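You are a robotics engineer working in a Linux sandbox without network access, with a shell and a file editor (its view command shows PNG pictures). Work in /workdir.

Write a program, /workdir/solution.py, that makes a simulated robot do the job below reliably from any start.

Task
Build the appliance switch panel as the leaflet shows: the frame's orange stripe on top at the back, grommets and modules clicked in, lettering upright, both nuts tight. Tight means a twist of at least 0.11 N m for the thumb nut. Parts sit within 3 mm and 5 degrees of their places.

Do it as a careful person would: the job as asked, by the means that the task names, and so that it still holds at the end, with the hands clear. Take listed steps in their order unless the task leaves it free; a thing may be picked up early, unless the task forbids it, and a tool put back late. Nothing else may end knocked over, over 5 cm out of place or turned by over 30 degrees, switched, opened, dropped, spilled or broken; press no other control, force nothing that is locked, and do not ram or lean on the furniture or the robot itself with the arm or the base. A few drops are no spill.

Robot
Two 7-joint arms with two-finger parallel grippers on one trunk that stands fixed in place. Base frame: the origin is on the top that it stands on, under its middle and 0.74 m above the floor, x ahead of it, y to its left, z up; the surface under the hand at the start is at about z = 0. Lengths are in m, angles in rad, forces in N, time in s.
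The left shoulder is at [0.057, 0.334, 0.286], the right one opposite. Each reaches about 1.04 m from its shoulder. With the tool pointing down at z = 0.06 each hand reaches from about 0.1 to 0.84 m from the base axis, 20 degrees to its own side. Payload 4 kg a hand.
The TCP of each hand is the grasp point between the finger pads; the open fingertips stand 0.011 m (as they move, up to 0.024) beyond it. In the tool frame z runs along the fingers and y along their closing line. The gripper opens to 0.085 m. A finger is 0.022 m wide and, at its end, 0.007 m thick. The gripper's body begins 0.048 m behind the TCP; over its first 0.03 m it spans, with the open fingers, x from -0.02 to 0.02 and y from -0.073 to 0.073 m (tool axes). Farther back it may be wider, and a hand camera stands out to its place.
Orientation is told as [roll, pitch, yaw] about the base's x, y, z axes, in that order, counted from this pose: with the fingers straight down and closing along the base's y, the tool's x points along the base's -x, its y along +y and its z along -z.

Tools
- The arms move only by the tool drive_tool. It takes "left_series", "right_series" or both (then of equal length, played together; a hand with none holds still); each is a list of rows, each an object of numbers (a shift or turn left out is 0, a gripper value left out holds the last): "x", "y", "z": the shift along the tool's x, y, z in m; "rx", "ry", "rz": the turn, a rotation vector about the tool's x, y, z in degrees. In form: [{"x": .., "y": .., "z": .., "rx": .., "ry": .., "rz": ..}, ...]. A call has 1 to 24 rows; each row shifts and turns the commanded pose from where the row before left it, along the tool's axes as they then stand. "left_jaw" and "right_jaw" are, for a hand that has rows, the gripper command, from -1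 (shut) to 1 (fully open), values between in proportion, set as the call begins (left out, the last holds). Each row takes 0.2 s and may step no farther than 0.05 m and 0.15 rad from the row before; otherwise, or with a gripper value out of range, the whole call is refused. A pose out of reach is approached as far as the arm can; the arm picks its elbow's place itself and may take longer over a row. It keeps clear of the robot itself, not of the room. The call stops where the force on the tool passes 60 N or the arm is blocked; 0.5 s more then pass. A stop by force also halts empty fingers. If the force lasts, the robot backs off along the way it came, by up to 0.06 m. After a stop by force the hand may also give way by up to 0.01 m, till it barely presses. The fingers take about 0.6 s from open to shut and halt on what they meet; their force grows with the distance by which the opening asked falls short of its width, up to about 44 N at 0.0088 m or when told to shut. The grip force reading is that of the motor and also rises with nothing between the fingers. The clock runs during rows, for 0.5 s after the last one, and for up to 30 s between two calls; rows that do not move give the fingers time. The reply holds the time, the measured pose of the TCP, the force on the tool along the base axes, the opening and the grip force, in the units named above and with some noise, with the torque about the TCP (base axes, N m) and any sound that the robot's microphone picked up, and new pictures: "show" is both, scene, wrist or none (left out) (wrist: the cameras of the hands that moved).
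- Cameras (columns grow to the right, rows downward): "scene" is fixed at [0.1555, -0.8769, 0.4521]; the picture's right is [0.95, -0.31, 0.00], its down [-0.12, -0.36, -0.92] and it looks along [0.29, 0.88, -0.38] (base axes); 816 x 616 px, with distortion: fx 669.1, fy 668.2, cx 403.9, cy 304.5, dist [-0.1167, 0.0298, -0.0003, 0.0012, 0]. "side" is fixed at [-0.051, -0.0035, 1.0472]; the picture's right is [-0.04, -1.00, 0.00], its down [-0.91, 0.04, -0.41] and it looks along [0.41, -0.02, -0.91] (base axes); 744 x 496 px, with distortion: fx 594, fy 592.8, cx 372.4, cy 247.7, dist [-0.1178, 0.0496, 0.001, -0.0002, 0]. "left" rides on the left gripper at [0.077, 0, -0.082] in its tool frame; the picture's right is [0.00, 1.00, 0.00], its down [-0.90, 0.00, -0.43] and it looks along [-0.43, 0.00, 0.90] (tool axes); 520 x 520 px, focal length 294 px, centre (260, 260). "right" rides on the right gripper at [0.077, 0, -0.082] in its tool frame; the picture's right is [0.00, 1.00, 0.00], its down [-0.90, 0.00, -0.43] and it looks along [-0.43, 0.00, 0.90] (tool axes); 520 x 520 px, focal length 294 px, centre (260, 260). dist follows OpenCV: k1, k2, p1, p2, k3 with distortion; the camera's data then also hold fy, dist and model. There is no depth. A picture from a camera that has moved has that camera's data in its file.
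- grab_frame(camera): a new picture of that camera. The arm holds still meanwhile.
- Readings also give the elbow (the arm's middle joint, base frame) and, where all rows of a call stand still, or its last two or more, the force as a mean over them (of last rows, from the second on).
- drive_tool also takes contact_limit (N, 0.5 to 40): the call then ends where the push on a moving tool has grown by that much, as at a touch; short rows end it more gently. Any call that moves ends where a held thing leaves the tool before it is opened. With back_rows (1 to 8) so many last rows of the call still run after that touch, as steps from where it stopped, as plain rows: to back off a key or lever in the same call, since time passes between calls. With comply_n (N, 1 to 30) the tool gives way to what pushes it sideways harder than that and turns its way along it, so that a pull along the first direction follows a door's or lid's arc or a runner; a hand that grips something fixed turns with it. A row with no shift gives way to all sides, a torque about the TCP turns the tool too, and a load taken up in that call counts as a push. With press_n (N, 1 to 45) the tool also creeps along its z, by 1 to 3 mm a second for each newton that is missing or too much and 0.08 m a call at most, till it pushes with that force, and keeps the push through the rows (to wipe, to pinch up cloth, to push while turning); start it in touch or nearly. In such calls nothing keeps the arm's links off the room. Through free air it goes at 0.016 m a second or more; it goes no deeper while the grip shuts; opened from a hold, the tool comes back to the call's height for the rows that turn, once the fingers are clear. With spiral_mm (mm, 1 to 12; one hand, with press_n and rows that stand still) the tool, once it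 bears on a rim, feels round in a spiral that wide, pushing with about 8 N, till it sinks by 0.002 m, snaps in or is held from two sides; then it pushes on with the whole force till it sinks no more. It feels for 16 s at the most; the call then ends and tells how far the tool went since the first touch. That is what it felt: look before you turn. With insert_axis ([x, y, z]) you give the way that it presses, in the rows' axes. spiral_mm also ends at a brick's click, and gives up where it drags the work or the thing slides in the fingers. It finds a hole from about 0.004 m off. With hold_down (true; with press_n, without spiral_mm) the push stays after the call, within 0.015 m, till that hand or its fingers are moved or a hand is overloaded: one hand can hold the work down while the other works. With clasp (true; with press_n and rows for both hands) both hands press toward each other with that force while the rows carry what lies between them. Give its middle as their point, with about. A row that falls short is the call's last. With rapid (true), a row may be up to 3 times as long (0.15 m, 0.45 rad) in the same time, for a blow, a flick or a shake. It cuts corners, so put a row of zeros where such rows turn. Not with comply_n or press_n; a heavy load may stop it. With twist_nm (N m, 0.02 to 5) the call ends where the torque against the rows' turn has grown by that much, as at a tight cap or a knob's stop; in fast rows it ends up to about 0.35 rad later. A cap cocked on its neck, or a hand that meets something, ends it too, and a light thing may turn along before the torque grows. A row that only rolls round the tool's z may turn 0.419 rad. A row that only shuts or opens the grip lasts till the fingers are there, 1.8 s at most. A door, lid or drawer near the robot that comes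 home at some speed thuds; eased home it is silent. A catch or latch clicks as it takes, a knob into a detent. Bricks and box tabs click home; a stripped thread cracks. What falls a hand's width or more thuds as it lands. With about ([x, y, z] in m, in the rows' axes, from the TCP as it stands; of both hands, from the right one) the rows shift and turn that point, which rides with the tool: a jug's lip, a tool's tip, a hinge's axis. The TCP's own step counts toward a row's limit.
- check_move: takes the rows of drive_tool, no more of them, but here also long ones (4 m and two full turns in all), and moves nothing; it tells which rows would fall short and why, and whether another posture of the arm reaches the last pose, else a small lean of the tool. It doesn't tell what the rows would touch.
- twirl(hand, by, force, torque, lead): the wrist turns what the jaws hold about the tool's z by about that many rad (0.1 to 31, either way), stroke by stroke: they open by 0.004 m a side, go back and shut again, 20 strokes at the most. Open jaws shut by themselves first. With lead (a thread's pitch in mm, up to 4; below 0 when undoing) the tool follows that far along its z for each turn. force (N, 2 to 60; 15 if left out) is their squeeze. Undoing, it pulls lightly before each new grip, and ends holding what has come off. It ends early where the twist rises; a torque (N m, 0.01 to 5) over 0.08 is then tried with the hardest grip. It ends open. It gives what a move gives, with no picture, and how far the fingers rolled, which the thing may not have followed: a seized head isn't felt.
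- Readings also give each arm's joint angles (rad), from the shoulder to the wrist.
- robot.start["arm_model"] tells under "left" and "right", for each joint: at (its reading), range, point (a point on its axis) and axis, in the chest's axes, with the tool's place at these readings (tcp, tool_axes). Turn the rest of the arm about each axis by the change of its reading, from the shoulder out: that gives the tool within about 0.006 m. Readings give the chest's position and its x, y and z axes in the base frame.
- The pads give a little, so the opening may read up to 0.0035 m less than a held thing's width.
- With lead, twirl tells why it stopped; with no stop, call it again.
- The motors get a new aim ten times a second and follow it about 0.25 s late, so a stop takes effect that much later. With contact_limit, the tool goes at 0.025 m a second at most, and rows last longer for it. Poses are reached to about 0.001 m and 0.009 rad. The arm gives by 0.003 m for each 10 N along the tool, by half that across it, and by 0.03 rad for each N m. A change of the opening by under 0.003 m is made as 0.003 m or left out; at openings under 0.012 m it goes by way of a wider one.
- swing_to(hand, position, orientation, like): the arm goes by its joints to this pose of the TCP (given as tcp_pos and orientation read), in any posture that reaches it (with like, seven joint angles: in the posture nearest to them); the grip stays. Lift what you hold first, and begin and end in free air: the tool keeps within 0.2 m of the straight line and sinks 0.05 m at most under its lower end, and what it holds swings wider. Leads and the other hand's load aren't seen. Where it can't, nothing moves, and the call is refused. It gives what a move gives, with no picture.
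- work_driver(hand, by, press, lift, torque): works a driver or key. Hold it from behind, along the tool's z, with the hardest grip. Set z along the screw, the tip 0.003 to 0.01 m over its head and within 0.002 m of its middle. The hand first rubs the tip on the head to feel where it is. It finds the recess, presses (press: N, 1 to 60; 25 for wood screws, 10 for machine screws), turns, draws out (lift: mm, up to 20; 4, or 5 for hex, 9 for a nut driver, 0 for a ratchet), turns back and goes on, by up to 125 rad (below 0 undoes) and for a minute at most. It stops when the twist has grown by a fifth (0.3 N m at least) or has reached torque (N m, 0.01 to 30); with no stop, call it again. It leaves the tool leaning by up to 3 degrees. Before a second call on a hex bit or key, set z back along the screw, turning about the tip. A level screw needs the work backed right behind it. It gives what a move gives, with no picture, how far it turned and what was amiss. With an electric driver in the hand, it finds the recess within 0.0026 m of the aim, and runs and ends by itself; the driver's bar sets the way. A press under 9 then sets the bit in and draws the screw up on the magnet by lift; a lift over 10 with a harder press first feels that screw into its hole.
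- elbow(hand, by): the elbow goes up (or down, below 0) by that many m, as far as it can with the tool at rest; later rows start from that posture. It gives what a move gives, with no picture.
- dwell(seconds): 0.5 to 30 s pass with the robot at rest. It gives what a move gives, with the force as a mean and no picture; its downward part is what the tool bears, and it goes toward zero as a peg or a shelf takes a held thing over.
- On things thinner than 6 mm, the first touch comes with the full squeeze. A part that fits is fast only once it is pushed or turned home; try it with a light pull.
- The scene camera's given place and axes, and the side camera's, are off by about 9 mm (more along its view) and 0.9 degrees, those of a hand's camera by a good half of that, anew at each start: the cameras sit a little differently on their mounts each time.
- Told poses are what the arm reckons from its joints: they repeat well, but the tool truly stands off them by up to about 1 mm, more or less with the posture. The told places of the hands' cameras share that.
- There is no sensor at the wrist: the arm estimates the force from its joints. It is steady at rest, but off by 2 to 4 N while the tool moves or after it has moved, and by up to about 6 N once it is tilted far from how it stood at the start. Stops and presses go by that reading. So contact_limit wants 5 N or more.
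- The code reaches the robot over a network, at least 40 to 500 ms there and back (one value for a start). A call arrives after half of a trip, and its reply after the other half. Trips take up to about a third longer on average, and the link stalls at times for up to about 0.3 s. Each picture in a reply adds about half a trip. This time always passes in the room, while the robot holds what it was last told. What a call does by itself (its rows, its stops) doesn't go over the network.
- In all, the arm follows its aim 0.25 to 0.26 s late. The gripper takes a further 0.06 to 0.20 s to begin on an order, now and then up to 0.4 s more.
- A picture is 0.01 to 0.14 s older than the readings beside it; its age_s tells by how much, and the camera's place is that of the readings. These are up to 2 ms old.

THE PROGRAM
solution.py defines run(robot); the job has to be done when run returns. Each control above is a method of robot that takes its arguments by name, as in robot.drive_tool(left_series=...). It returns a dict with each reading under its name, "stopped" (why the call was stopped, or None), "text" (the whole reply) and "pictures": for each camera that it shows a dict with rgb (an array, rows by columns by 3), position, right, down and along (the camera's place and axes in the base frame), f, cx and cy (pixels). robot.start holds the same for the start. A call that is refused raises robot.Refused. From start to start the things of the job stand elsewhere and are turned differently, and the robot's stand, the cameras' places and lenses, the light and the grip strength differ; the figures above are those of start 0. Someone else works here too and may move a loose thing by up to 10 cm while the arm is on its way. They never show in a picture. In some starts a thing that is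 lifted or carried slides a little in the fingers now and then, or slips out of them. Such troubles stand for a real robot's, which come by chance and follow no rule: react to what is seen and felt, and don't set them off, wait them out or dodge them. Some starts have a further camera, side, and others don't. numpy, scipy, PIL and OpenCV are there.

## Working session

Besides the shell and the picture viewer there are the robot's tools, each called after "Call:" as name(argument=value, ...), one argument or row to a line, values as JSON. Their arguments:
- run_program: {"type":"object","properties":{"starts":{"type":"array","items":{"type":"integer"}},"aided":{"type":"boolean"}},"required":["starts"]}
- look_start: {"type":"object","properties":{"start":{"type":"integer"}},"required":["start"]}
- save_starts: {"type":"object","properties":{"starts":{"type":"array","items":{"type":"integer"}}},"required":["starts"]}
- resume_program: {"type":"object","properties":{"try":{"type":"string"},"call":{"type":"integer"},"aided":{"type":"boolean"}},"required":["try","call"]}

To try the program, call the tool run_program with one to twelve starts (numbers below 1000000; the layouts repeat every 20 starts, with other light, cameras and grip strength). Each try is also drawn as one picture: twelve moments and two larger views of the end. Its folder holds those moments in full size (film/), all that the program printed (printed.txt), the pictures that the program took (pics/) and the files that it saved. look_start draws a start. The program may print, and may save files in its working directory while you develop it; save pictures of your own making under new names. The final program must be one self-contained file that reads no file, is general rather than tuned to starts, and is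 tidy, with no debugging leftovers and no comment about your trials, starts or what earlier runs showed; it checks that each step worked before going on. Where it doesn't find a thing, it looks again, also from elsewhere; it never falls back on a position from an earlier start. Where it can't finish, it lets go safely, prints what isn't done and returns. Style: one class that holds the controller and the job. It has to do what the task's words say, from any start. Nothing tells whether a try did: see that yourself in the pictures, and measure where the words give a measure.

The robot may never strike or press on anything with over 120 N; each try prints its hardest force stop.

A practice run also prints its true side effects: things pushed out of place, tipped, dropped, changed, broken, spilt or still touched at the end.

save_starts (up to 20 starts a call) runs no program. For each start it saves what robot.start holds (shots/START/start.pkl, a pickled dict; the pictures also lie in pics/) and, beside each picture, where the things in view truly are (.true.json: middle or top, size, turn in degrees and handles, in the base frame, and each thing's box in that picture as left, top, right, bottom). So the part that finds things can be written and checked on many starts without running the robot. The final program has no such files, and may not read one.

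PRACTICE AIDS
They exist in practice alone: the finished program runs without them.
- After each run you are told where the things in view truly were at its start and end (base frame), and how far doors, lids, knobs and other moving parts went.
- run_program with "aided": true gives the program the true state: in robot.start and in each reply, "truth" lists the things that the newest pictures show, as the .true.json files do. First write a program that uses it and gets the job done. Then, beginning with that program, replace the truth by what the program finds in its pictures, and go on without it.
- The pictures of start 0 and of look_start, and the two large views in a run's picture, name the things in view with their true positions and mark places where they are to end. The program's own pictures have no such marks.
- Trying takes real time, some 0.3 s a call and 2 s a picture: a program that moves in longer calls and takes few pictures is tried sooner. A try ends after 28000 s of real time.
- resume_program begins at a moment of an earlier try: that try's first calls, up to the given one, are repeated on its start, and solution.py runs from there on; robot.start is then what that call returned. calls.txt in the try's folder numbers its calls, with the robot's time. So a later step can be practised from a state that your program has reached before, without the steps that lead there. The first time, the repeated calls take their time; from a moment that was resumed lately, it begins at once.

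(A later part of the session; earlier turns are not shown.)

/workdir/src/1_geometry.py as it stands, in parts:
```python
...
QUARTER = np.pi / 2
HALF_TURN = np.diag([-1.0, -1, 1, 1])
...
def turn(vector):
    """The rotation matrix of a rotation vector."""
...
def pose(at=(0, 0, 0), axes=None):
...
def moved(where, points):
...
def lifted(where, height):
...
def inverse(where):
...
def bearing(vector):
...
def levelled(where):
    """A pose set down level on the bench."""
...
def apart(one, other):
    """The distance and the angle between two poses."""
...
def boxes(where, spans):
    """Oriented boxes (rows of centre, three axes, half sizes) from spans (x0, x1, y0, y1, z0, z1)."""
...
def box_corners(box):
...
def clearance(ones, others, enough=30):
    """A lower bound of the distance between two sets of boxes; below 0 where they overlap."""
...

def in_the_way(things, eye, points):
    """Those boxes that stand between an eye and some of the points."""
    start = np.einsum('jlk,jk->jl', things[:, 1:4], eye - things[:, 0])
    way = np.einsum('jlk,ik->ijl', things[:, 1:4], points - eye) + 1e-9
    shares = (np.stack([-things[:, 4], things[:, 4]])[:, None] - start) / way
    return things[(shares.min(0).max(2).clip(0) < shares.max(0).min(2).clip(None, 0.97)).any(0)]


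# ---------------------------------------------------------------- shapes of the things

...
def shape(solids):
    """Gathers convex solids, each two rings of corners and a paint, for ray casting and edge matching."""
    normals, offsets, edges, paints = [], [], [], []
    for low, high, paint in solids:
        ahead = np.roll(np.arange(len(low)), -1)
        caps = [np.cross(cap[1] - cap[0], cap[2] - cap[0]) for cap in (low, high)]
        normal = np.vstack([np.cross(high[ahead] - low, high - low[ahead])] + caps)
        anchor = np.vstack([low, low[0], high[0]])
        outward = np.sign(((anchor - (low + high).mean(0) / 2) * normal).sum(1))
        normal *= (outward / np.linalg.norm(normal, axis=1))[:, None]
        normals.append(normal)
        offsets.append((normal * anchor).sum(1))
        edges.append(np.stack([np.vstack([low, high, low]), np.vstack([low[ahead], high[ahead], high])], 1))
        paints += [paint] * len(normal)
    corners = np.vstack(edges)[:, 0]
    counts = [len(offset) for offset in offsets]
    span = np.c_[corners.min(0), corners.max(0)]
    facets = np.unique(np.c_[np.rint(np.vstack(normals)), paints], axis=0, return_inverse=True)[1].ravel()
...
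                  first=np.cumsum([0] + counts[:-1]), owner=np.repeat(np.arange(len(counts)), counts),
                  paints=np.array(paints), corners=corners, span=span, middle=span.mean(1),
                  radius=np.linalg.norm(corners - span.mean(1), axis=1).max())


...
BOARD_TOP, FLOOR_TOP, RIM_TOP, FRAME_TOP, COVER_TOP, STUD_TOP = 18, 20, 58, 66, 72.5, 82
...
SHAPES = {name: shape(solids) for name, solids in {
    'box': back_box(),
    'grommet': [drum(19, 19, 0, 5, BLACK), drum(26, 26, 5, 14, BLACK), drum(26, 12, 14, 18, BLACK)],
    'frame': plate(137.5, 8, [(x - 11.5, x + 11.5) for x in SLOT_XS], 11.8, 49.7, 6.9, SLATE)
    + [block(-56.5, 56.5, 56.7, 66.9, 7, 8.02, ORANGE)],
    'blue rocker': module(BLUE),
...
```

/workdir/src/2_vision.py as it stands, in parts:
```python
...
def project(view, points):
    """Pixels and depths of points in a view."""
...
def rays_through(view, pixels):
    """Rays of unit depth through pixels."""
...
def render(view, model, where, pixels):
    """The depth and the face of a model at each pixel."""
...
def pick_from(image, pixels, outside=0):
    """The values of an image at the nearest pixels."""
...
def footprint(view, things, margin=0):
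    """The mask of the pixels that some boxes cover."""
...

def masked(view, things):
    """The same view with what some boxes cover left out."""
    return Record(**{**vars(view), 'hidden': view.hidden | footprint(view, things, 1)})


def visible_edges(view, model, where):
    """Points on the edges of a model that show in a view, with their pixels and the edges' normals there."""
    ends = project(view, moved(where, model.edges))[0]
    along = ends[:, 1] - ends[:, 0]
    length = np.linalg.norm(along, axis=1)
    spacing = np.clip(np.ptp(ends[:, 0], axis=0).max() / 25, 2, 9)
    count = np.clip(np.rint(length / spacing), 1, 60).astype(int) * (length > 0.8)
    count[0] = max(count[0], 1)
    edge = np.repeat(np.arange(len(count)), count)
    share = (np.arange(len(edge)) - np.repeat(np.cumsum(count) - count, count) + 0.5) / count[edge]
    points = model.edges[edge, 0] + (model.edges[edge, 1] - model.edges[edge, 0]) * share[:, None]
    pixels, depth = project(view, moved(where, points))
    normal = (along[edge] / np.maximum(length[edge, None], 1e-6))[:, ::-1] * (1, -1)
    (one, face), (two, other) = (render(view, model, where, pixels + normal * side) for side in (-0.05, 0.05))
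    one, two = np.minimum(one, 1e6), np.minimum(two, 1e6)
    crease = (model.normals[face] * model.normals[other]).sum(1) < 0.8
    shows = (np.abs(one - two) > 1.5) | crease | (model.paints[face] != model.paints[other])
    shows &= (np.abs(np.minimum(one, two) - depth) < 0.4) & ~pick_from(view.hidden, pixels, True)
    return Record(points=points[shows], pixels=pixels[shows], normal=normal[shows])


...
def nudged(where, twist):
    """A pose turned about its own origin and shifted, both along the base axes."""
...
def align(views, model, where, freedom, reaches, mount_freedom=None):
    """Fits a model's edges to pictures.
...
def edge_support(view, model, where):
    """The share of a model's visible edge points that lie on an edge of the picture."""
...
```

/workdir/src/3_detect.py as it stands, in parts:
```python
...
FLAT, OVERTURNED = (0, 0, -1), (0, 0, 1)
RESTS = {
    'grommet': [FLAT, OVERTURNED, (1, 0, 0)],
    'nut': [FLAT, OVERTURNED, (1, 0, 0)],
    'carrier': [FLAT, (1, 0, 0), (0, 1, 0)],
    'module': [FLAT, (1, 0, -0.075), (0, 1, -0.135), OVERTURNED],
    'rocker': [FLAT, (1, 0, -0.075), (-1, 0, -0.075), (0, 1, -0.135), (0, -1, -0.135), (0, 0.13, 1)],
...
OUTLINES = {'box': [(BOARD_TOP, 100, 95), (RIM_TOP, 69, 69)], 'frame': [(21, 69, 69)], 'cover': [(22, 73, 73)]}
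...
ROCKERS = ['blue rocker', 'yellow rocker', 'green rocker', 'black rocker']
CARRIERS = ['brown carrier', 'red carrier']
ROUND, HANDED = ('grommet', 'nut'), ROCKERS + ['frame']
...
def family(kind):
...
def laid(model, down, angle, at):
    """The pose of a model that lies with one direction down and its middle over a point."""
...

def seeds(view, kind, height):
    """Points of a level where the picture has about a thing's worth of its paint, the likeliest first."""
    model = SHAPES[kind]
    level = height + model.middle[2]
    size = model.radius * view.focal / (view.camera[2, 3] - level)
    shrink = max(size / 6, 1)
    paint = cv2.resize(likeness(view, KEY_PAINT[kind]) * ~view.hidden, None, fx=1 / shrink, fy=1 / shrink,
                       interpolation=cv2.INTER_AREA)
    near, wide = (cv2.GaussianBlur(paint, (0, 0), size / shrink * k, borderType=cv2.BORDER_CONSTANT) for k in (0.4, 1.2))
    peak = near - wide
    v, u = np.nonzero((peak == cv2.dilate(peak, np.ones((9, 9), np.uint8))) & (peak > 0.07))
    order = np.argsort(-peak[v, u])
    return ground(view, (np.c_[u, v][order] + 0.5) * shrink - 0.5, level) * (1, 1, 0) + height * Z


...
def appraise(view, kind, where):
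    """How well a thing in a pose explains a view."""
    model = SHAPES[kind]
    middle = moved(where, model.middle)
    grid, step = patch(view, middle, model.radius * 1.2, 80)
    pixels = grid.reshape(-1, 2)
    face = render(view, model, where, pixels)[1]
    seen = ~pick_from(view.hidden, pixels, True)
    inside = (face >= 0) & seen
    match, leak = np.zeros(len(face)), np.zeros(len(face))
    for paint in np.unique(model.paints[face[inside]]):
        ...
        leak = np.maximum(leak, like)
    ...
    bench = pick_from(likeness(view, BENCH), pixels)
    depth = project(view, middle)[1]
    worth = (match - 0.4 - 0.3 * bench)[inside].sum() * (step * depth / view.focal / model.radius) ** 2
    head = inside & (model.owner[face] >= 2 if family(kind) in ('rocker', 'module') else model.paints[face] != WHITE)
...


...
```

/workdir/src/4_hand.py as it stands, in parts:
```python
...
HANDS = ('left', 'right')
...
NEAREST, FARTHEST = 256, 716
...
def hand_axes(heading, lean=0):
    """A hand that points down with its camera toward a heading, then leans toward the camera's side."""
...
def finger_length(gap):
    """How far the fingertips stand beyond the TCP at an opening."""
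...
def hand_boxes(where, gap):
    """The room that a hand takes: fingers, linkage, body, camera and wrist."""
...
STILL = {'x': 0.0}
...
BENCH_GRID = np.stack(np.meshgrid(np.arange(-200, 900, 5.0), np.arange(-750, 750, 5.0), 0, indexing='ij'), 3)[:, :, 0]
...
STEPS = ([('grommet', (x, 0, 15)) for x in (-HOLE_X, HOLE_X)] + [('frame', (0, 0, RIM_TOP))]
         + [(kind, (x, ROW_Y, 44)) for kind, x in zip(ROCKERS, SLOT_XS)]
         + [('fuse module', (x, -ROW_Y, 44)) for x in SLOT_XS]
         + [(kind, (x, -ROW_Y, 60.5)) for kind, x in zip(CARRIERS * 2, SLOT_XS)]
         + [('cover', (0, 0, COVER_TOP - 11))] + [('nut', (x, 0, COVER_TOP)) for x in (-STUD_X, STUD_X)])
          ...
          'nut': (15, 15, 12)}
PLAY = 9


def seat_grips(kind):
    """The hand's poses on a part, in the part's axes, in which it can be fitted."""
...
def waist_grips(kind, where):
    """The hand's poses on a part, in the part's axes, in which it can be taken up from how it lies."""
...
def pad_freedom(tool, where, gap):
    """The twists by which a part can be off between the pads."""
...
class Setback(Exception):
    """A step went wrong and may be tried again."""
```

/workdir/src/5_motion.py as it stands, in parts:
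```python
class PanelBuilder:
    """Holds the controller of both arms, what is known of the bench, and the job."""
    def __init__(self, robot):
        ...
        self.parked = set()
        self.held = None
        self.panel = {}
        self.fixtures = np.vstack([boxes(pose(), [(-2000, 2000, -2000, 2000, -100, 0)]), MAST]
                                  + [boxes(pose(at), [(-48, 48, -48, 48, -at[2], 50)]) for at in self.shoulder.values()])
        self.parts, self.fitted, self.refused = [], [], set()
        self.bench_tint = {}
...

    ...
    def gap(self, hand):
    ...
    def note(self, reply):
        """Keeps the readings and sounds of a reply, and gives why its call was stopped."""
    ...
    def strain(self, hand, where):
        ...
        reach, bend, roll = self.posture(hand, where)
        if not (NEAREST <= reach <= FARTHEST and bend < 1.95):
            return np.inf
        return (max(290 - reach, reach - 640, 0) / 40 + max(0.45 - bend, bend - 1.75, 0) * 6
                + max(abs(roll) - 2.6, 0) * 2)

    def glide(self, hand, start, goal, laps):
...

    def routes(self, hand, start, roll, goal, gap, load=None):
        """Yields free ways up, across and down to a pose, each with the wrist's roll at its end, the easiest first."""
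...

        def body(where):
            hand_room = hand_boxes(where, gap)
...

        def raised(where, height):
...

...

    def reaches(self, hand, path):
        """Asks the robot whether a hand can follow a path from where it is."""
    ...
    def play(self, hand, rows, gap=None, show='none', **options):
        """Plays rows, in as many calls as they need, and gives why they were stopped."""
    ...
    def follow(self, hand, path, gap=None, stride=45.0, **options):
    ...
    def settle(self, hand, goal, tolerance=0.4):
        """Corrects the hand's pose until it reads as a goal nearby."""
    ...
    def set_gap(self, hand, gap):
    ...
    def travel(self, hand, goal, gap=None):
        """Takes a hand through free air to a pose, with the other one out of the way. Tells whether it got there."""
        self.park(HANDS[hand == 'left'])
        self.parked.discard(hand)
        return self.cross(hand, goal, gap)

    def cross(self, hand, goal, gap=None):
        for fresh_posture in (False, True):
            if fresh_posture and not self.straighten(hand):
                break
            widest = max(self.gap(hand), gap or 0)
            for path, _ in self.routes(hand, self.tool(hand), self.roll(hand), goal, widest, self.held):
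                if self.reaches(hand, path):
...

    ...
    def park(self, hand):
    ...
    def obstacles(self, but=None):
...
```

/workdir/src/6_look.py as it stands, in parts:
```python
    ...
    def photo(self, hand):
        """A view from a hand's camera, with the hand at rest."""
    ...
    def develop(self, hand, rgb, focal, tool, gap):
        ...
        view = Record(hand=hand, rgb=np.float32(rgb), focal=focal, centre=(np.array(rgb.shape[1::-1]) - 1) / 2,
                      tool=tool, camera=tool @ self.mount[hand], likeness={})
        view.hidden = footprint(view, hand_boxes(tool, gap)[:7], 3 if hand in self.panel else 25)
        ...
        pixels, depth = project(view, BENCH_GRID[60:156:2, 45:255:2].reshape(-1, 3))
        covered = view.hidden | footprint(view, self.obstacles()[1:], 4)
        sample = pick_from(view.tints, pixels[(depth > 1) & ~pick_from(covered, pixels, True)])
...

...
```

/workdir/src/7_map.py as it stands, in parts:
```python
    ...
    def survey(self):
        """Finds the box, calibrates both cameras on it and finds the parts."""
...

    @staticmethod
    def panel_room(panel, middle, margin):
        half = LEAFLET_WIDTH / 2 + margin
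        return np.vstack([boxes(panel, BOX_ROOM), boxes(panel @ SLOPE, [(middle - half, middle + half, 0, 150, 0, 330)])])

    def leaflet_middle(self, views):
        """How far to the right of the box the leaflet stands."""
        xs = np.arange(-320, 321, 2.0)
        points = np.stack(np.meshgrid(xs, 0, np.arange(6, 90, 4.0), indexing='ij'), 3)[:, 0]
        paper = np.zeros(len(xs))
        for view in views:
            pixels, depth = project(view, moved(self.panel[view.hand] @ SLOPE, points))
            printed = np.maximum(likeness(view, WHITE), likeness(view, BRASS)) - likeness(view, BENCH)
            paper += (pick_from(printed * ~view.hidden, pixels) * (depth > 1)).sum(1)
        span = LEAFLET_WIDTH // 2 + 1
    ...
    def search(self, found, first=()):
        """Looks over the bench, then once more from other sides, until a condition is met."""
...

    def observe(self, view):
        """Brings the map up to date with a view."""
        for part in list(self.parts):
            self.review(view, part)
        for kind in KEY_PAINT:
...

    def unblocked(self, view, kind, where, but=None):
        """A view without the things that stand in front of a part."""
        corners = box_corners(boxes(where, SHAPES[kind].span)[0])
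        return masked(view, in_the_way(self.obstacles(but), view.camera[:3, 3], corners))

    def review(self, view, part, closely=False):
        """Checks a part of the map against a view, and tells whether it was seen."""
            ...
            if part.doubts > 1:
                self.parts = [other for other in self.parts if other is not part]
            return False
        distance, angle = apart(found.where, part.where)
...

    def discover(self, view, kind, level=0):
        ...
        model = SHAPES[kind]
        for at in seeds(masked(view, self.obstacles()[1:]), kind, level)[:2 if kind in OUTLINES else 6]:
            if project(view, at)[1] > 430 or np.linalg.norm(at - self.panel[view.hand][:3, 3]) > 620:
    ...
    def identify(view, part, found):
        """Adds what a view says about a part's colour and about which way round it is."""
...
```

```bash
cd /workdir; export OMP_NUM_THREADS=1; python3 - <<'E'
s=open('src/1_geometry.py').read()
a=s.index("def in_the_way"); b=s.index("# ---------------------------------------------------------------- shapes of")
s=s[:a]+'''def in_the_way(things, eye, points):
    """For each point and each box, whether the box stands between an eye and the point."""
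    start = np.einsum('jlk,jk->jl', things[:, 1:4], eye - things[:, 0])
    way = np.einsum('jlk,ik->ijl', things[:, 1:4], points - eye) + 1e-9
    one, other = (-things[:, 4] - start) / way, (things[:, 4] - start) / way
    return np.minimum(one, other).max(2).clip(0) < np.maximum(one, other).min(2).clip(None, 0.997)


'''+s[b:]
s=s.replace("""    return Record(facets=facets, normals=np.vstack(normals), offsets=np.concatenate(offsets), edges=np.vstack(edges),
""","""    pieces = [np.c_[some.min((0, 1)), some.max((0, 1))] for some in edges]
    return Record(normals=np.vstack(normals), offsets=np.concatenate(offsets), edges=np.vstack(edges), facets=facets,
""").replace("corners=corners, span=span,","corners=corners, pieces=pieces, span=span,")
open('src/1_geometry.py','w').write(s)

s=open('src/2_vision.py').read()
a=s.index("def masked("); b=s.index("def visible_edges")
s=s[:a]+'''def behind(view, things, model, where):
    """The same view, aware of those boxes that may stand in front of a model."""
    lines = [np.linspace(low - 8, high + 8, int((high - low) / 12) + 3) for low, high in model.span]
    points = moved(where, np.stack(np.meshgrid(*lines), 3).reshape(-1, 3))
    return Record(**{**vars(view), 'blockers': things[in_the_way(things, view.camera[:3, 3], points).any(0)]})


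def out_of_sight(view, points, pixels):
    return pick_from(view.hidden, pixels, True) | in_the_way(view.blockers, view.camera[:3, 3], points).any(1)


'''+s[b:]
s=s.replace("& ~pick_from(view.hidden, pixels, True)\n    return Record(points","& ~out_of_sight(view, moved(where, points), pixels)\n    return Record(points")
open('src/2_vision.py','w').write(s)

s=open('src/3_detect.py').read()
s=s.replace("def seeds(view, kind, height):","def seeds(view, kind, height, taken):").replace("* ~view.hidden, None, fx","* ~(view.hidden | taken), None, fx")
s=s.replace("""    face = render(view, model, where, pixels)[1]
    seen = ~pick_from(view.hidden, pixels, True)
    inside""","""    depths, face = render(view, model, where, pixels)
    depth = project(view, middle)[1]
    points = view.camera[:3, 3] + rays_through(view, pixels) * np.where(face < 0, depth, depths)[:, None]
    seen = ~out_of_sight(view, points, pixels)
    inside""").replace("""    depth = project(view, middle)[1]
    worth =""","    worth =")
open('src/3_detect.py','w').write(s)

s=open('src/6_look.py').read()
s=s.replace("tool=tool, camera=tool @ self.mount[hand], likeness={})","tool=tool, camera=tool @ self.mount[hand], likeness={}, blockers=np.zeros((0, 5, 3)))")
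s=s.replace("footprint(view, self.obstacles()[1:], 4)","footprint(view, np.vstack([self.obstacles()[1:], self.load(tool)]), 4)")
open('src/6_look.py','w').write(s)

s=open('src/7_map.py').read()
a=s.index("    def unblocked("); b=s.index("    def review(")
s=s[:a]+'''    def unblocked(self, view, kind, where, but=None):
        """A view that is aware of all the things in front of a part."""
        return behind(view, np.vstack([self.obstacles(but)[1:], self.load(view.tool)]), SHAPES[kind], where)

'''+s[b:]
s=s.replace("""        for at in seeds(masked(view, self.obstacles()[1:]), kind, level)[""","""        taken = footprint(view, np.vstack([self.obstacles()[1:], self.load(view.tool)]), 1)
        for at in seeds(view, kind, level, taken)[""")
open('src/7_map.py','w').write(s)

s=open('src/5_motion.py').read()
s=s.replace("self.parts, self.fitted, self.refused = [], [], set()","self.parts, self.fitted, self.refused = [], [], []")
s=s.replace("def routes(self, hand, start, roll, goal, gap, load=None):","def routes(self, hand, start, roll, goal, gap):")
s=s.replace("""            hand_room = hand_boxes(where, gap)
            return np.vstack([hand_room, boxes(where @ inverse(load.grip), SHAPES[load.kind].span)]) if load else hand_room
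""","""            return np.vstack([hand_boxes(where, gap), self.load(where)])
""").replace("goal, widest, self.held):","goal, widest):")
s=s.replace('''        if not (NEAREST <= reach <= FARTHEST and bend < 1.95):
            return np.inf
''','''        if not (NEAREST <= reach <= FARTHEST and bend < 1.95):
            return np.inf
        if any(arm == hand and (np.array(apart(where, failed)) < (30, 0.3)).all() for arm, failed in self.refused):
            return 40
''')
s=s.replace('''        self.parked.discard(hand)
        return self.cross(hand, goal, gap)
''','''        self.parked.discard(hand)
        arrived = self.cross(hand, goal, gap)
        self.check_load(hand)
        if not arrived:
            self.refused.append((hand, goal))
        return arrived
''')
s=s.replace('''    @staticmethod
    def room_of(part):
        return boxes(part.where, SHAPES[part.kind].span)
''','''    @staticmethod
    def room_of(part):
        return boxes(part.where, SHAPES[part.kind].span)

    def load(self, tool):
        """The room that the held part takes with the hand in a pose."""
        return boxes(tool @ inverse(self.held.grip), SHAPES[self.held.kind].pieces) if self.held else boxes(tool, [])

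    def check_load(self, hand):
        if self.held and self.gap(hand) < self.held.width - 6:
            kind, self.held = self.held.kind, None
            self.last_seen = [self.tool(hand)[:3, 3] * (1, 1, 0)]
            raise Setback(f'the {kind} slipped out of the fingers')
''')
s=s.replace("        self.held = None\n        self.panel","        self.held = None\n        self.last_seen = []\n        self.panel")
open('src/5_motion.py','w').write(s)
s=open('src/4_hand.py').read()
s=s.replace("PLAY = 9\n","""# The height of a part's bottom at which it meets the rim of its seat, and the force that drives it home.
ENTRIES = {'grommet': (FLOOR_TOP, 45), 'frame': (STUD_TOP, 10), 'rocker': (FRAME_TOP, 45), 'module': (FRAME_TOP, 45),
           'carrier': (79.3, 22), 'nut': (STUD_TOP, 5)}
PLAY, CARRIER_TOP = 9, 91.5
""")
open('src/4_hand.py','w').write(s)
E
cat > src/8_pick.py <<'E'

    # ------------------------------------------------------------ planning

    @staticmethod
    def crowding(tool, width, room):
        """How cramped the way down to a pose is for the open hand: 0 with room to spare, inf where it is blocked."""
        if clearance(hand_boxes(tool, width + PLAY), room[:1]) < 0.3:
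            return np.inf
        least = min(clearance(hand_boxes(lifted(tool, height), width + PLAY), room[1:], 8) for height in (0, 25, 50, 75))
        return (8 - least) * 0.4 if least > 1 else 16 - 3 * least if least > -5 else np.inf

    @staticmethod
    def hover(kind, tool):
        """The pose over a grip from which the part is looked at."""
        return lifted(tool, 110 if kind in OUTLINES else 75)

    def approach(self, hand, kind, at, grip):
        """The easier way round for a held part to wait over its seat, as its strain, the turn and the hand's pose."""
        ways = []
        for spin in (np.eye(4), HALF_TURN)[:1 if kind in HANDED else 2]:
            seated = self.panel[hand] @ pose(at) @ spin @ grip
            waiting = lifted(seated, (108 if kind == 'cover' else 97) - at[2])
            ways.append((self.strain(hand, seated) + self.strain(hand, waiting), spin, waiting))
        return min(ways, key=lambda way: way[0] + 0.1 * apart(way[2], self.tool(hand))[1])

    def plans(self, part, at):
        """The ways to take up a part, either to fit it at once or to set it down better first."""
        kind, room, upright = part.kind, self.obstacles(part), part.where[2, 2] > 0.93
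        for spin in np.radians(range(0, 180, 30)) if kind in ROUND and upright else [0]:
            where = part.where @ pose(axes=turn(spin * Z))
            grips = [(True, *grip) for grip in seat_grips(kind) if upright]
            if kind not in OUTLINES:
                grips += [(False, *grip) for grip in waist_grips(kind, where)]
            for direct, grip, width, cost in grips:
                tool = where @ grip
                strains = [self.strain(hand, tool) + self.strain(hand, self.hover(kind, tool)) for hand in HANDS]
                cost += self.crowding(tool, width, room) if min(strains) < np.inf else np.inf
                for hand, strain in zip(HANDS, strains):
                    total = cost + strain + 0.7 * (hand in self.parked)
                    if total < np.inf:
                        total += self.approach(hand, kind, at, grip)[0] if direct else 7
                    if total < np.inf:
                        yield Record(part=part, hand=hand, direct=direct, grip=grip, width=width, tool=tool, cost=total)

    def choose(self, kind, at):
        """The best plan for any part of a kind."""
        plans = [plan for part in self.parts if part.kind == kind for plan in self.plans(part, at)]
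        best = None
        for plan in sorted(plans, key=lambda plan: plan.cost):
            if best and best.cost < plan.cost + 1:
                break
            if not plan.direct:
                plan.cost += self.landing(plan.hand, plan.part, plan.grip, plan.width)[0]
            if plan.cost < (best.cost if best else np.inf):
                best = plan
        return best

    def spots(self, hand, part):
        """Clear places on the bench from which a hand can take a part straight down, the handiest first."""
        size = 31 if part.kind in OUTLINES else 13
        clear = cv2.erode(np.uint8(self.free), np.ones((size, size), np.uint8), borderValue=0)
        room, panel, found = self.obstacles(part)[1:], self.panel[hand][:3, 3], []
        for spot in BENCH_GRID[::7, ::7][clear[::7, ::7] > 0]:
            tool = pose(spot + 50 * Z, hand_axes(bearing(spot - self.shoulder[hand]) + QUARTER))
            cost = min(self.strain(arm, tool) + 2 * (arm != hand) for arm in HANDS)
            if cost < 5 and np.linalg.norm(spot - panel) < 340:
                found.append((cost + np.linalg.norm(spot - (panel + part.where[:3, 3]) / 2) / 300, spot))
        found.sort(key=lambda entry: entry[0])
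        column = [(-2.8 * size, 2.8 * size) * 2 + (0, 150)]
        return [(cost, spot) for cost, spot in found if clearance(boxes(pose(spot), column), room) > 5][:50]

    def landing(self, hand, part, grip, width):
        """The cost and the pose of the best place to set a part down, upright if its grip allows."""
        model, room, poses = SHAPES[part.kind], self.obstacles(part), []
        for down in RESTS.get(family(part.kind), [FLAT]):
            tool = laid(model, down, 0, np.zeros(3)) @ grip
            if down[2] < 0.5 and tool[2, 2] < -0.36 and clearance(hand_boxes(tool, width), room[:1]) > 0.3:
                poses += [(9 * (down != FLAT) + 2 * (1 + tool[2, 2]), laid(model, down, angle, np.zeros(3)))
                          for angle in np.radians(range(0, 360, 20))]
        choices = []
        for spot_cost, spot in self.spots(hand, part) if poses else []:
            for pose_cost, where in poses:
                tool = pose(spot) @ where @ grip
                cost = spot_cost + pose_cost + self.strain(hand, tool)
                if cost < np.inf:
                    cost += self.strain(hand, lifted(tool, 60)) + 0.2 * apart(tool, part.where @ grip)[1]
                    choices.append((cost, pose(spot) @ where))
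        for cost, where in sorted(choices, key=lambda choice: choice[0]):
            body = np.vstack([hand_boxes(lifted(where @ grip, height), width + PLAY) for height in (0, 30, 60)])
            if cost < np.inf and clearance(body, room[1:]) > 12:
                return cost, where
        return np.inf, None

    # ------------------------------------------------------------ taking up and setting down

    def pick(self, plan, at):
        """Looks at a part from close by, then takes it up."""
        hand, part, kind = plan.hand, plan.part, plan.part.kind
        hover = self.hover(kind, plan.tool)
        if not self.travel(hand, hover, plan.width + PLAY):
            raise Setback(f'the {hand} hand found no way to the {kind}')
        view = self.photo(hand)
        seen = self.review(view, part, closely=True)
        self.observe(view, but=part)
        if not seen:
            self.last_seen = [plan.tool[:3, 3] * (1, 1, 0)]
            part.doubts += 1
            if part.doubts > 1:
                self.forget(part)
            self.refused.append((hand, hover))
            raise Setback(f'the {kind} was not where it had been seen')
        near = [other for other in self.plans(part, at) if (other.hand, other.direct, other.width) == (hand, plan.direct, plan.width)
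                and (np.array(apart(other.tool, plan.tool)) < (25, 0.3)).all()]
        if part.kind != kind or not near:
            raise Setback(f'the {kind} looked different from close by')
        plan = min(near, key=lambda other: apart(other.tool, plan.tool)[1])
        if not self.reaches(hand, [lifted(plan.tool, 45), plan.tool]):
            self.refused.append((hand, hover))
            raise Setback(f'the {hand} hand cannot reach down to the {kind}')
        if self.follow(hand, [lifted(plan.tool, 45)]) or self.follow(hand, [plan.tool], contact_limit=10):
            self.refused.append((hand, hover))
            raise Setback(f'the fingers met something on the way to the {kind}')
        self.settle(hand, plan.tool)
        self.set_gap(hand, 0)
        if not -4.5 < self.gap(hand) - plan.width < 2:
            self.set_gap(hand, max(self.gap(hand), plan.width) + PLAY)
            raise Setback(f'the fingers did not close on the {kind} as they should')
        self.forget(part)
        self.last_seen = [plan.tool[:3, 3] * (1, 1, 0)]
        if kind in OUTLINES:
            self.fixtures = np.vstack([self.fixtures, boxes(levelled(part.where), [(-60, 60, -60, 60, 0, 14)])])
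        self.held, part.hand, part.grip, part.width = part, hand, plan.grip, plan.width

    def inspect(self):
        """Looks how the held part sits between the pads, and gives the view."""
        part = self.held
        view = self.photo(part.hand)
        self.check_load(part.hand)
        model, where = SHAPES[part.kind], view.tool @ inverse(part.grip)
        freedom = pad_freedom(view.tool, where, part.width)

        def fit(twist, reaches):
            return align([view], model, nudged(where, twist), freedom, reaches)

        best = fit(np.zeros(6), (5, 3, 2, 1.5, 1, 1))
        if edge_support(view, model, best) < 0.6:
            tried = [fit(tilt * freedom[1] + across * freedom[3] + along * freedom[5], (5, 3, 2))
                     for tilt in (0, -3, 3, -6, 6) for across in (0, -1.5, 1.5) for along in (0, -3, 3, 6)]
            where = max(tried, key=lambda where: edge_support(view, model, where))
            best = max(best, fit(np.zeros(6), (2, 1.5, 1, 1)), key=lambda where: edge_support(view, model, where))
        found = appraise(view, part.kind, best)
        if found.edges > 0.4:
            part.where = best
            self.identify(view, part, found)
            part.grip = inverse(part.where) @ view.tool
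        return view

    def set_down(self):
        """Sets the held part down on a clear place."""
        part, hand = self.held, self.held.hand
        for _ in range(5):
            where = self.landing(hand, part, part.grip, part.width)[1]
            if where is None:
                break
            if not self.travel(hand, lifted(where @ part.grip, 60)):
                continue
            view = self.inspect()
            self.observe(view)
            spins = [where @ spin for spin in (np.eye(4), HALF_TURN)]
            where = min(spins, key=lambda where: apart(where @ part.grip, view.tool)[1])
            goal = where @ part.grip
            body = np.vstack([hand_boxes(goal, part.width + PLAY), self.load(goal)])
            if clearance(body, self.obstacles()[1:]) < 3 or not self.reaches(hand, [goal]):
                self.refused.append((hand, view.tool))
                continue
            self.follow(hand, [lifted(goal, 12)], contact_limit=15)
            self.follow(hand, [lifted(goal, -1.5)], contact_limit=8)
            self.check_load(hand)
            part.where, part.level, part.depth, part.doubts = where, 0, np.inf, 0
            self.release(60)
            self.parts.append(part)
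            return
        raise RuntimeError(f'no place was found to set the {part.kind} down')

    def release(self, height):
        part, self.held = self.held, None
        self.set_gap(part.hand, part.width + 7)
        self.follow(part.hand, [lifted(self.tool(part.hand), height)])
E
cat > src/9_fit.py <<'E'

    # ------------------------------------------------------------ fitting

    def seat_in(self, view, kind, at):
        """A part's seat, corrected by how the things that form it show in a view."""
        panel = self.panel[view.hand]
        bases = [('box', (0, 0, 0), 0.8)]
        if kind in ROCKERS + CARRIERS + ['fuse module']:
            bases = [('frame', (0, 0, RIM_TOP), 1.2)] + [('fuse module', (*at[:2], 44), 0.5)] * (kind in CARRIERS)
        for base, place, slack in bases:
            model, where = SHAPES[base], panel @ pose(place)
            others = [self.room_of(part) for part in self.fitted if apart(part.where, where)[0] > 5]
            clear = behind(view, np.vstack(others + [self.load(view.tool)]), model, where)
            freedom = np.diag([0.001, 0.001, 0.006, slack, slack, 0.4])
            where = align([clear], model, where, freedom, (3, 2, 1.5, 1, 1))
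            if edge_support(clear, model, where) > 0.45:
                panel = where @ inverse(pose(place))
        return panel @ pose(at)

    def take_aim(self, kind, at):
        """Brings the held part over its seat, and gives the seat as the hand's camera sees it."""
        part, hand = self.held, self.held.hand
        view = None
        for _ in range(6):
            strain, spin, waiting = self.approach(hand, kind, at, part.grip)
            if part.kind != kind:
                raise Setback(f'the {kind} in the hand turned out to be a {part.kind}')
            if strain >= 40 or -waiting[2, 2] < (0.9 if kind in OUTLINES else 0.98):
                raise Setback(f'the {kind} cannot be fitted in this grip')
            distance, angle = apart(self.tool(hand), waiting)
            if view and distance < 4 and angle < 0.06:
                return self.seat_in(view, kind, at) @ spin
            view = None
            if distance < 25 and angle < 0.3:
                self.follow(hand, [waiting])
                view = self.inspect()
            elif self.travel(hand, waiting):
                view = self.inspect()
        raise Setback(f'the {kind} could not be brought over its seat')

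    def lower(self, hand, goal, entry):
        """Lowers the held part straight into its seat until it touches, and gives how high it then stands."""
        self.follow(hand, [lifted(goal, self.tool(hand)[2, 3] - goal[2, 3])])
        if not self.follow(hand, [lifted(goal, entry + 3)], contact_limit=10):
            self.settle(hand, lifted(goal, entry + 3), 0.25)
            self.follow(hand, [lifted(goal, -1.5)], contact_limit=8)
        self.check_load(hand)
        return self.tool(hand)[2, 3] - goal[2, 3]

    def press(self, hand, goal, force, **options):
        """Pushes the held part straight down, and gives how high it then stands."""
        downward = [float(value) for value in -self.tool(hand)[2, :3]]
        if options:
            options['insert_axis'] = downward
        self.play(hand, [STILL] * 6, press_n=force, **options)
        self.check_load(hand)
        return self.tool(hand)[2, 3] - goal[2, 3]

    def insert(self, kind, at):
        """Puts the held part into its seat and drives it home, and gives the seat."""
        hand, (entry, force) = self.held.hand, ENTRIES[family(kind)]
        entry -= at[2]
        for attempt in range(4):
            seat = self.take_aim(kind, at)
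            goal = seat @ self.held.grip
            self.heard = ''
            rise = self.lower(hand, goal, entry)
            if attempt and entry - 2.5 < rise < entry + 2.5:
                rise = self.press(hand, goal, force, spiral_mm=3)
            if rise < entry - 2.5 or kind == 'grommet' and rise < entry + 1:
                if kind == 'nut':
                    return seat
                for _ in range(2):
                    if 'snap' not in self.heard and (rise > 0.7 or force > 20):
                        rise = self.press(hand, goal, force)
                    if 'snap' in self.heard or rise < 1.2 and force < 45:
                        return seat
                if rise < 0.7:
                    return seat
            self.follow(hand, [lifted(self.tool(hand), entry + 12 - rise)])
            self.check_load(hand)
        raise Setback(f'the {kind} would not go into its seat')

    def lay_on(self, kind, at):
        """Lowers the cover until the fingers all but touch the carriers; they and the studs guide it the rest of the way."""
        hand = self.held.hand
        seat = self.take_aim(kind, at)
        goal = seat @ self.held.grip
        tips = np.vstack([box_corners(box) for box in hand_boxes(goal, self.held.width)[[0, 3]]])
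        goal = lifted(goal, CARRIER_TOP + 0.8 - tips[:, 2].min())
        self.follow(hand, [lifted(goal, 8)])
        self.settle(hand, lifted(goal, 8), 0.25)
        self.follow(hand, [goal], contact_limit=8)
        self.check_load(hand)
        return seat

    def tighten(self, seat):
        """Runs the held nut down its stud, until a fresh grip no longer turns it."""
        hand, self.held = self.held.hand, None
        lowest = seat[2, 3] + 11 + finger_length(15)
        for _ in range(8):
            stopped = self.note(self.robot.twirl(hand=hand, by=31, force=15, torque=0.2, lead=0.8))
            if stopped and 'torque' in stopped and abs(self.reading['fingers rolled']) < 1.2:
                return True
            tool = self.tool(hand)
            self.follow(hand, [lifted(tool, max(lowest - tool[2, 3], 0))])
        return False

    def seen_in_seat(self, hand, part, seat):
        """Looks whether a part sits in its seat, and notes its pose."""
        view = self.photo(hand)
        clear = self.unblocked(view, part.kind, seat)
        freedom = np.diag([0.02, 0.02, 0.02, 1, 1, 2])
        found = appraise(clear, part.kind, align([clear], SHAPES[part.kind], seat, freedom, (5, 3, 2, 1.5, 1, 1)))
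        part.where, part.level, part.depth, part.doubts = found.where, seat[2, 3], np.inf, 0
        distance, angle = apart(found.where, seat)
        return found.edges > 0.4 and distance < 3 and angle < 0.06

    def fit(self, kind, at):
        """Fits the held part, lets go and looks that it stays."""
        part, hand = self.held, self.held.hand
        seat = self.lay_on(kind, at) if kind == 'cover' else self.insert(kind, at)
        tight = kind != 'nut' or self.tighten(seat)
        self.held = part
        self.release(max(150 - self.tool(hand)[2, 3], 45))
        if not (self.seen_in_seat(hand, part, seat) and tight):
            self.parts.append(part)
            raise Setback(f'the {kind} does not sit as it should')
        self.fitted.append(part)

    # ------------------------------------------------------------ the job

    def step(self, kind, at):
        """Finds a part of a kind and fits it, however often it has to be set down or found again."""
        self.refused = []
        for _ in range(14):
            try:
                if self.held:
                    self.set_down()
                if not self.search(lambda: any(part.kind == kind for part in self.parts), self.last_seen):
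                    raise RuntimeError(f'no {kind} was found')
                plan = self.choose(kind, at)
                if not plan:
                    raise RuntimeError(f'no hand can take the {kind}')
                self.pick(plan, at)
                if plan.direct:
                    return self.fit(kind, at)
            except Setback as setback:
                print(f'{setback}; trying again')
                self.back_off()
        raise RuntimeError(f'the {kind} could not be fitted')

    def back_off(self):
        for hand in set(HANDS) - self.parked:
            tool = self.tool(hand)
            if tool[2, 3] < 110:
                self.follow(hand, [lifted(tool, 120 - tool[2, 3])])

    def build(self):
        try:
            self.survey()
            for kind, at in STEPS:
                self.step(kind, at)
            print('The panel is built.')
        except (RuntimeError, self.robot.Refused) as error:
            print(f'Stopped, since {error}. Not fitted:', ', '.join(kind for kind, _ in STEPS[len(self.fitted):]))
        for hand in HANDS:
            self.park(hand)


def run(robot):
    PanelBuilder(robot).build()
E
python3 - <<'E'
s=open('/workdir/src/7_map.py').read()
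s=s.replace('''    def observe(self, view):
        """Brings the map up to date with a view."""
        for part in list(self.parts):
''','''    def forget(self, part):
        self.parts = [other for other in self.parts if other is not part]

    def observe(self, view, but=None):
        """Brings the map up to date with a view."""
        for part in [part for part in self.parts if part is not but]:
''').replace("""                self.parts = [other for other in self.parts if other is not part]
            return False""","                self.forget(part)\n            return False")
open('/workdir/src/7_map.py','w').write(s)
E
(python3 /tmp/mp.py 009_start1 010_start9 010_start7 > /tmp/e1.txt 2>&1 & sleep 2; python3 /tmp/mp.py 010_start14 010_start11 > /tmp/e2.txt 2>&1; wait); grep -v -e leaflet /tmp/e1.txt /tmp/e2.txt -h | grep -A1 -e survey -e hover -e Error | grep -v '^--'
cat > /tmp/pl.py <<'E'
exec(open('/workdir/tools/dev.py').read())
for run in sys.argv[1:]:
    b,D=load(run); b.parts,b.free,b.fixtures=pickle.load(open('/tmp/map_%s.pkl'%run,'rb')); out=[]
    for kind,at in STEPS:
        for k in range(3):
            t=time.time(); p=b.choose(kind,at)
            if not p: out.append('%s NONE'%kind); break
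            out.append('%s %s %s %.1f lean%.0f %.1fs'%(kind[:8],p.hand[0],'D' if p.direct else 'S',p.cost,np.degrees(np.arccos(-p.tool[2,2])),time.time()-t))
            b.parked={HANDS[p.hand=='left']}
            if p.direct: b.forget(p.part); p.part.where=b.panel[p.hand]@pose(at); b.fitted.append(p.part); break
            p.part.where=b.landing(p.hand,p.part,p.grip,p.width)[1]; out[-1]+=str(p.part.where[:2,3].round())
    print(run,' | '.join(out))
E
python3 /tmp/pl.py 009_start1 010_start9 010_start7 010_start14 010_start11
```

```text
009_start1 survey 8 39.9s
   missing {} 
009_start1 hover 16 2.3s
   missing {} 
010_start9 survey 8 34.5s
   missing {'brown carrier': 1} black rocker as black rocker [  1.   0. 179.] s0.01
010_start9 hover 11 6.9s
   missing {'brown carrier': 1} 
010_start7 survey 8 2.1s
   missing {} 
010_start7 hover 15 2.6s
   missing {} 
010_start14 survey 8 38.2s
   missing {} 
010_start14 hover 16 2.4s
   missing {} 
010_start11 survey 8 34.0s
   missing {} 
010_start11 hover 16 3.8s
   missing {} 
009_start1 grommet l D 0.0 lean1 0.2s | grommet l D 0.0 lean1 0.1s | frame l D 0.0 lean6 0.0s | blue roc l D 0.0 lean0 0.0s | yellow r l S 16.1 leannan 0.9s[411. 272.] | yellow r l S 9.9 lean30 0.8s[ 325. -120.] | yellow r l D 0.0 lean0 0.0s | green ro l S 9.1 lean40 1.4s[430. 230.] | green ro l D 0.0 lean0 0.0s | black ro l D 0.0 lean0 0.0s | fuse mod l D 0.1 lean1 0.1s | fuse mod l D 1.0 lean0 0.0s | fuse mod l S 8.9 lean30 1.2s[430. 230.] | fuse mod l D 0.0 lean0 0.0s | fuse mod l S 9.1 lean40 0.3s[395. 230.] | fuse mod l D 0.0 lean0 0.0s | brown ca l D 0.0 lean1 0.0s | red carr l D 0.0 lean0 0.0s | brown ca l D 0.0 lean0 0.0s | red carr l D 0.1 lean1 0.0s | cover r D 0.7 lean0 0.0s | nut r D 0.0 lean0 0.2s | nut NONE
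010_start9 grommet l D 0.0 lean0 0.2s | grommet l D 0.0 lean0 0.1s | frame r D 0.7 lean0 0.0s | blue roc r S 16.4 lean0 0.8s[205. 182.] | blue roc l S 10.2 lean40 0.7s[ 115. -120.] | blue roc l D 0.0 lean0 0.0s | yellow r r D 0.7 lean0 0.0s | green ro r S 10.7 lean20 1.0s[ 360. -365.] | green ro r D 0.1 lean0 0.0s | black ro r D 0.1 lean0 0.0s | fuse mod r D 0.0 lean0 0.1s | fuse mod l S 10.4 lean30 1.3s[  45. -120.] | fuse mod l D 0.0 lean0 0.0s | fuse mod l S 18.9 lean40 0.1s[ 128. -131.] | fuse mod l S 16.3 lean0 1.2s[ 163. -166.] | fuse mod l S 9.4 lean20 1.0s[  45. -120.] | fuse mod l D 0.0 lean0 0.0s | brown ca l D 0.0 lean1 0.0s | red carr l D 0.7 lean0 0.0s | brown carrier NONE | red carr r D 2.3 lean0 0.0s | cover r D 0.0 lean4 0.0s | nut r D 0.0 lean0 0.1s | nut NONE
010_start7 grommet l D 0.0 lean1 0.3s | grommet l D 0.0 lean0 0.1s | frame l D 1.4 lean7 0.0s | blue roc l D 0.0 lean0 0.0s | yellow r l S 9.5 lean30 0.7s[360. 265.] | yellow r l D 0.0 lean0 0.0s | green ro l D 0.0 lean0 0.0s | black ro l S 9.4 lean40 1.1s[360. 265.] | black ro l D 0.0 lean0 0.0s | fuse mod l S 9.3 lean20 4.6s[430. 160.] | fuse mod l D 0.0 lean0 0.0s | fuse mod l S 9.1 lean30 2.5s[395. 160.] | fuse mod l D 0.0 lean0 0.0s | fuse mod l S 9.3 lean30 1.9s[395. 160.] | fuse mod l D 0.0 lean0 0.0s | fuse mod l S 12.2 lean20 1.6s[395. 160.] | fuse mod l D 0.0 lean0 0.0s | brown ca l D 0.0 lean1 0.0s | red carr l D 0.0 lean1 0.0s | brown ca l D 0.0 lean1 0.0s | red carr r D 3.4 lean0 0.0s | cover r D 0.0 lean1 0.0s | nut r S 24.3 lean40 0.3s[402. 155.] | nut r S 11.0 lean30 1.7s[430. 160.] | nut r D 0.0 lean0 0.1s | nut r S 45.8 lean40 0.3s[466. -93.] | nut r S 18.4 lean0 1.5s[501. -58.] | nut r S 11.1 lean30 1.7s[465. -85.]
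010_start14 grommet r D 0.0 lean0 0.2s | grommet r D 0.7 lean0 0.1s | frame l D 1.5 lean8 0.0s | blue roc l S 9.8 lean30 1.9s[ 360. -225.] | blue roc l D 0.2 lean0 0.0s | yellow r l S 10.1 lean30 0.8s[ 360. -225.] | yellow r l D 0.2 lean0 0.0s | green ro r S 12.9 lean20 2.3s[115.  90.] | green ro r D 0.0 lean0 0.0s | black ro l D 0.7 lean0 0.0s | fuse mod l D 0.0 lean0 0.1s | fuse mod l D 0.0 lean0 0.0s | fuse mod r D 0.7 lean0 0.0s | fuse mod l S 9.7 lean30 1.6s[395. 125.] | fuse mod l D 0.0 lean0 0.0s | brown ca l D 0.0 lean1 0.0s | red carr l D 0.0 lean0 0.0s | brown ca l S 7.6 lean20 0.1s[535.  90.] | brown ca l D 0.0 lean0 0.0s | red carr l D 0.0 lean0 0.0s | cover r D 0.7 lean1 0.0s | nut r D 0.0 lean0 0.1s | nut NONE
010_start11 grommet l D 0.0 lean0 0.2s | grommet l D 0.0 lean0 0.1s | frame l D 0.0 lean0 0.0s | blue roc l D 0.0 lean0 0.0s | yellow r l S 10.0 lean30 1.5s[325. 440.] | yellow r l D 0.2 lean0 0.0s | green ro l S 9.8 lean30 1.6s[220. -50.] | green ro l D 0.0 lean0 0.0s | black ro l S 9.4 lean30 0.6s[465. 405.] | black ro l D 0.0 lean0 0.0s | fuse mod r D 0.7 lean1 0.0s | fuse mod l S 9.9 lean40 2.5s[360. 300.] | fuse mod l D 0.1 lean0 0.0s | fuse mod l S 9.6 lean30 1.2s[360. 300.] | fuse mod l D 0.1 lean0 0.0s | fuse mod l S 9.6 lean30 0.7s[360. 300.] | fuse mod l D 0.1 lean0 0.0s | brown ca l D 0.0 lean0 0.0s | red carr l D 0.0 lean1 0.0s | brown ca l D 0.2 lean0 0.0s | red carr l S 12.5 lean57 0.1s[360. 300.] | red carr l D 0.1 lean0 0.0s | cover l D 0.0 lean0 0.0s | nut NONE | nut NONE/tmp/pl.py:8: RuntimeWarning: invalid value encountered in arccos
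  out.append('%s %s %s %.1f lean%.0f %.1fs'%(kind[:8],p.hand[0],'D' if p.direct else 'S',p.cost,np.degrees(np.arccos(-p.tool[2,2])),time.time()-t))
```

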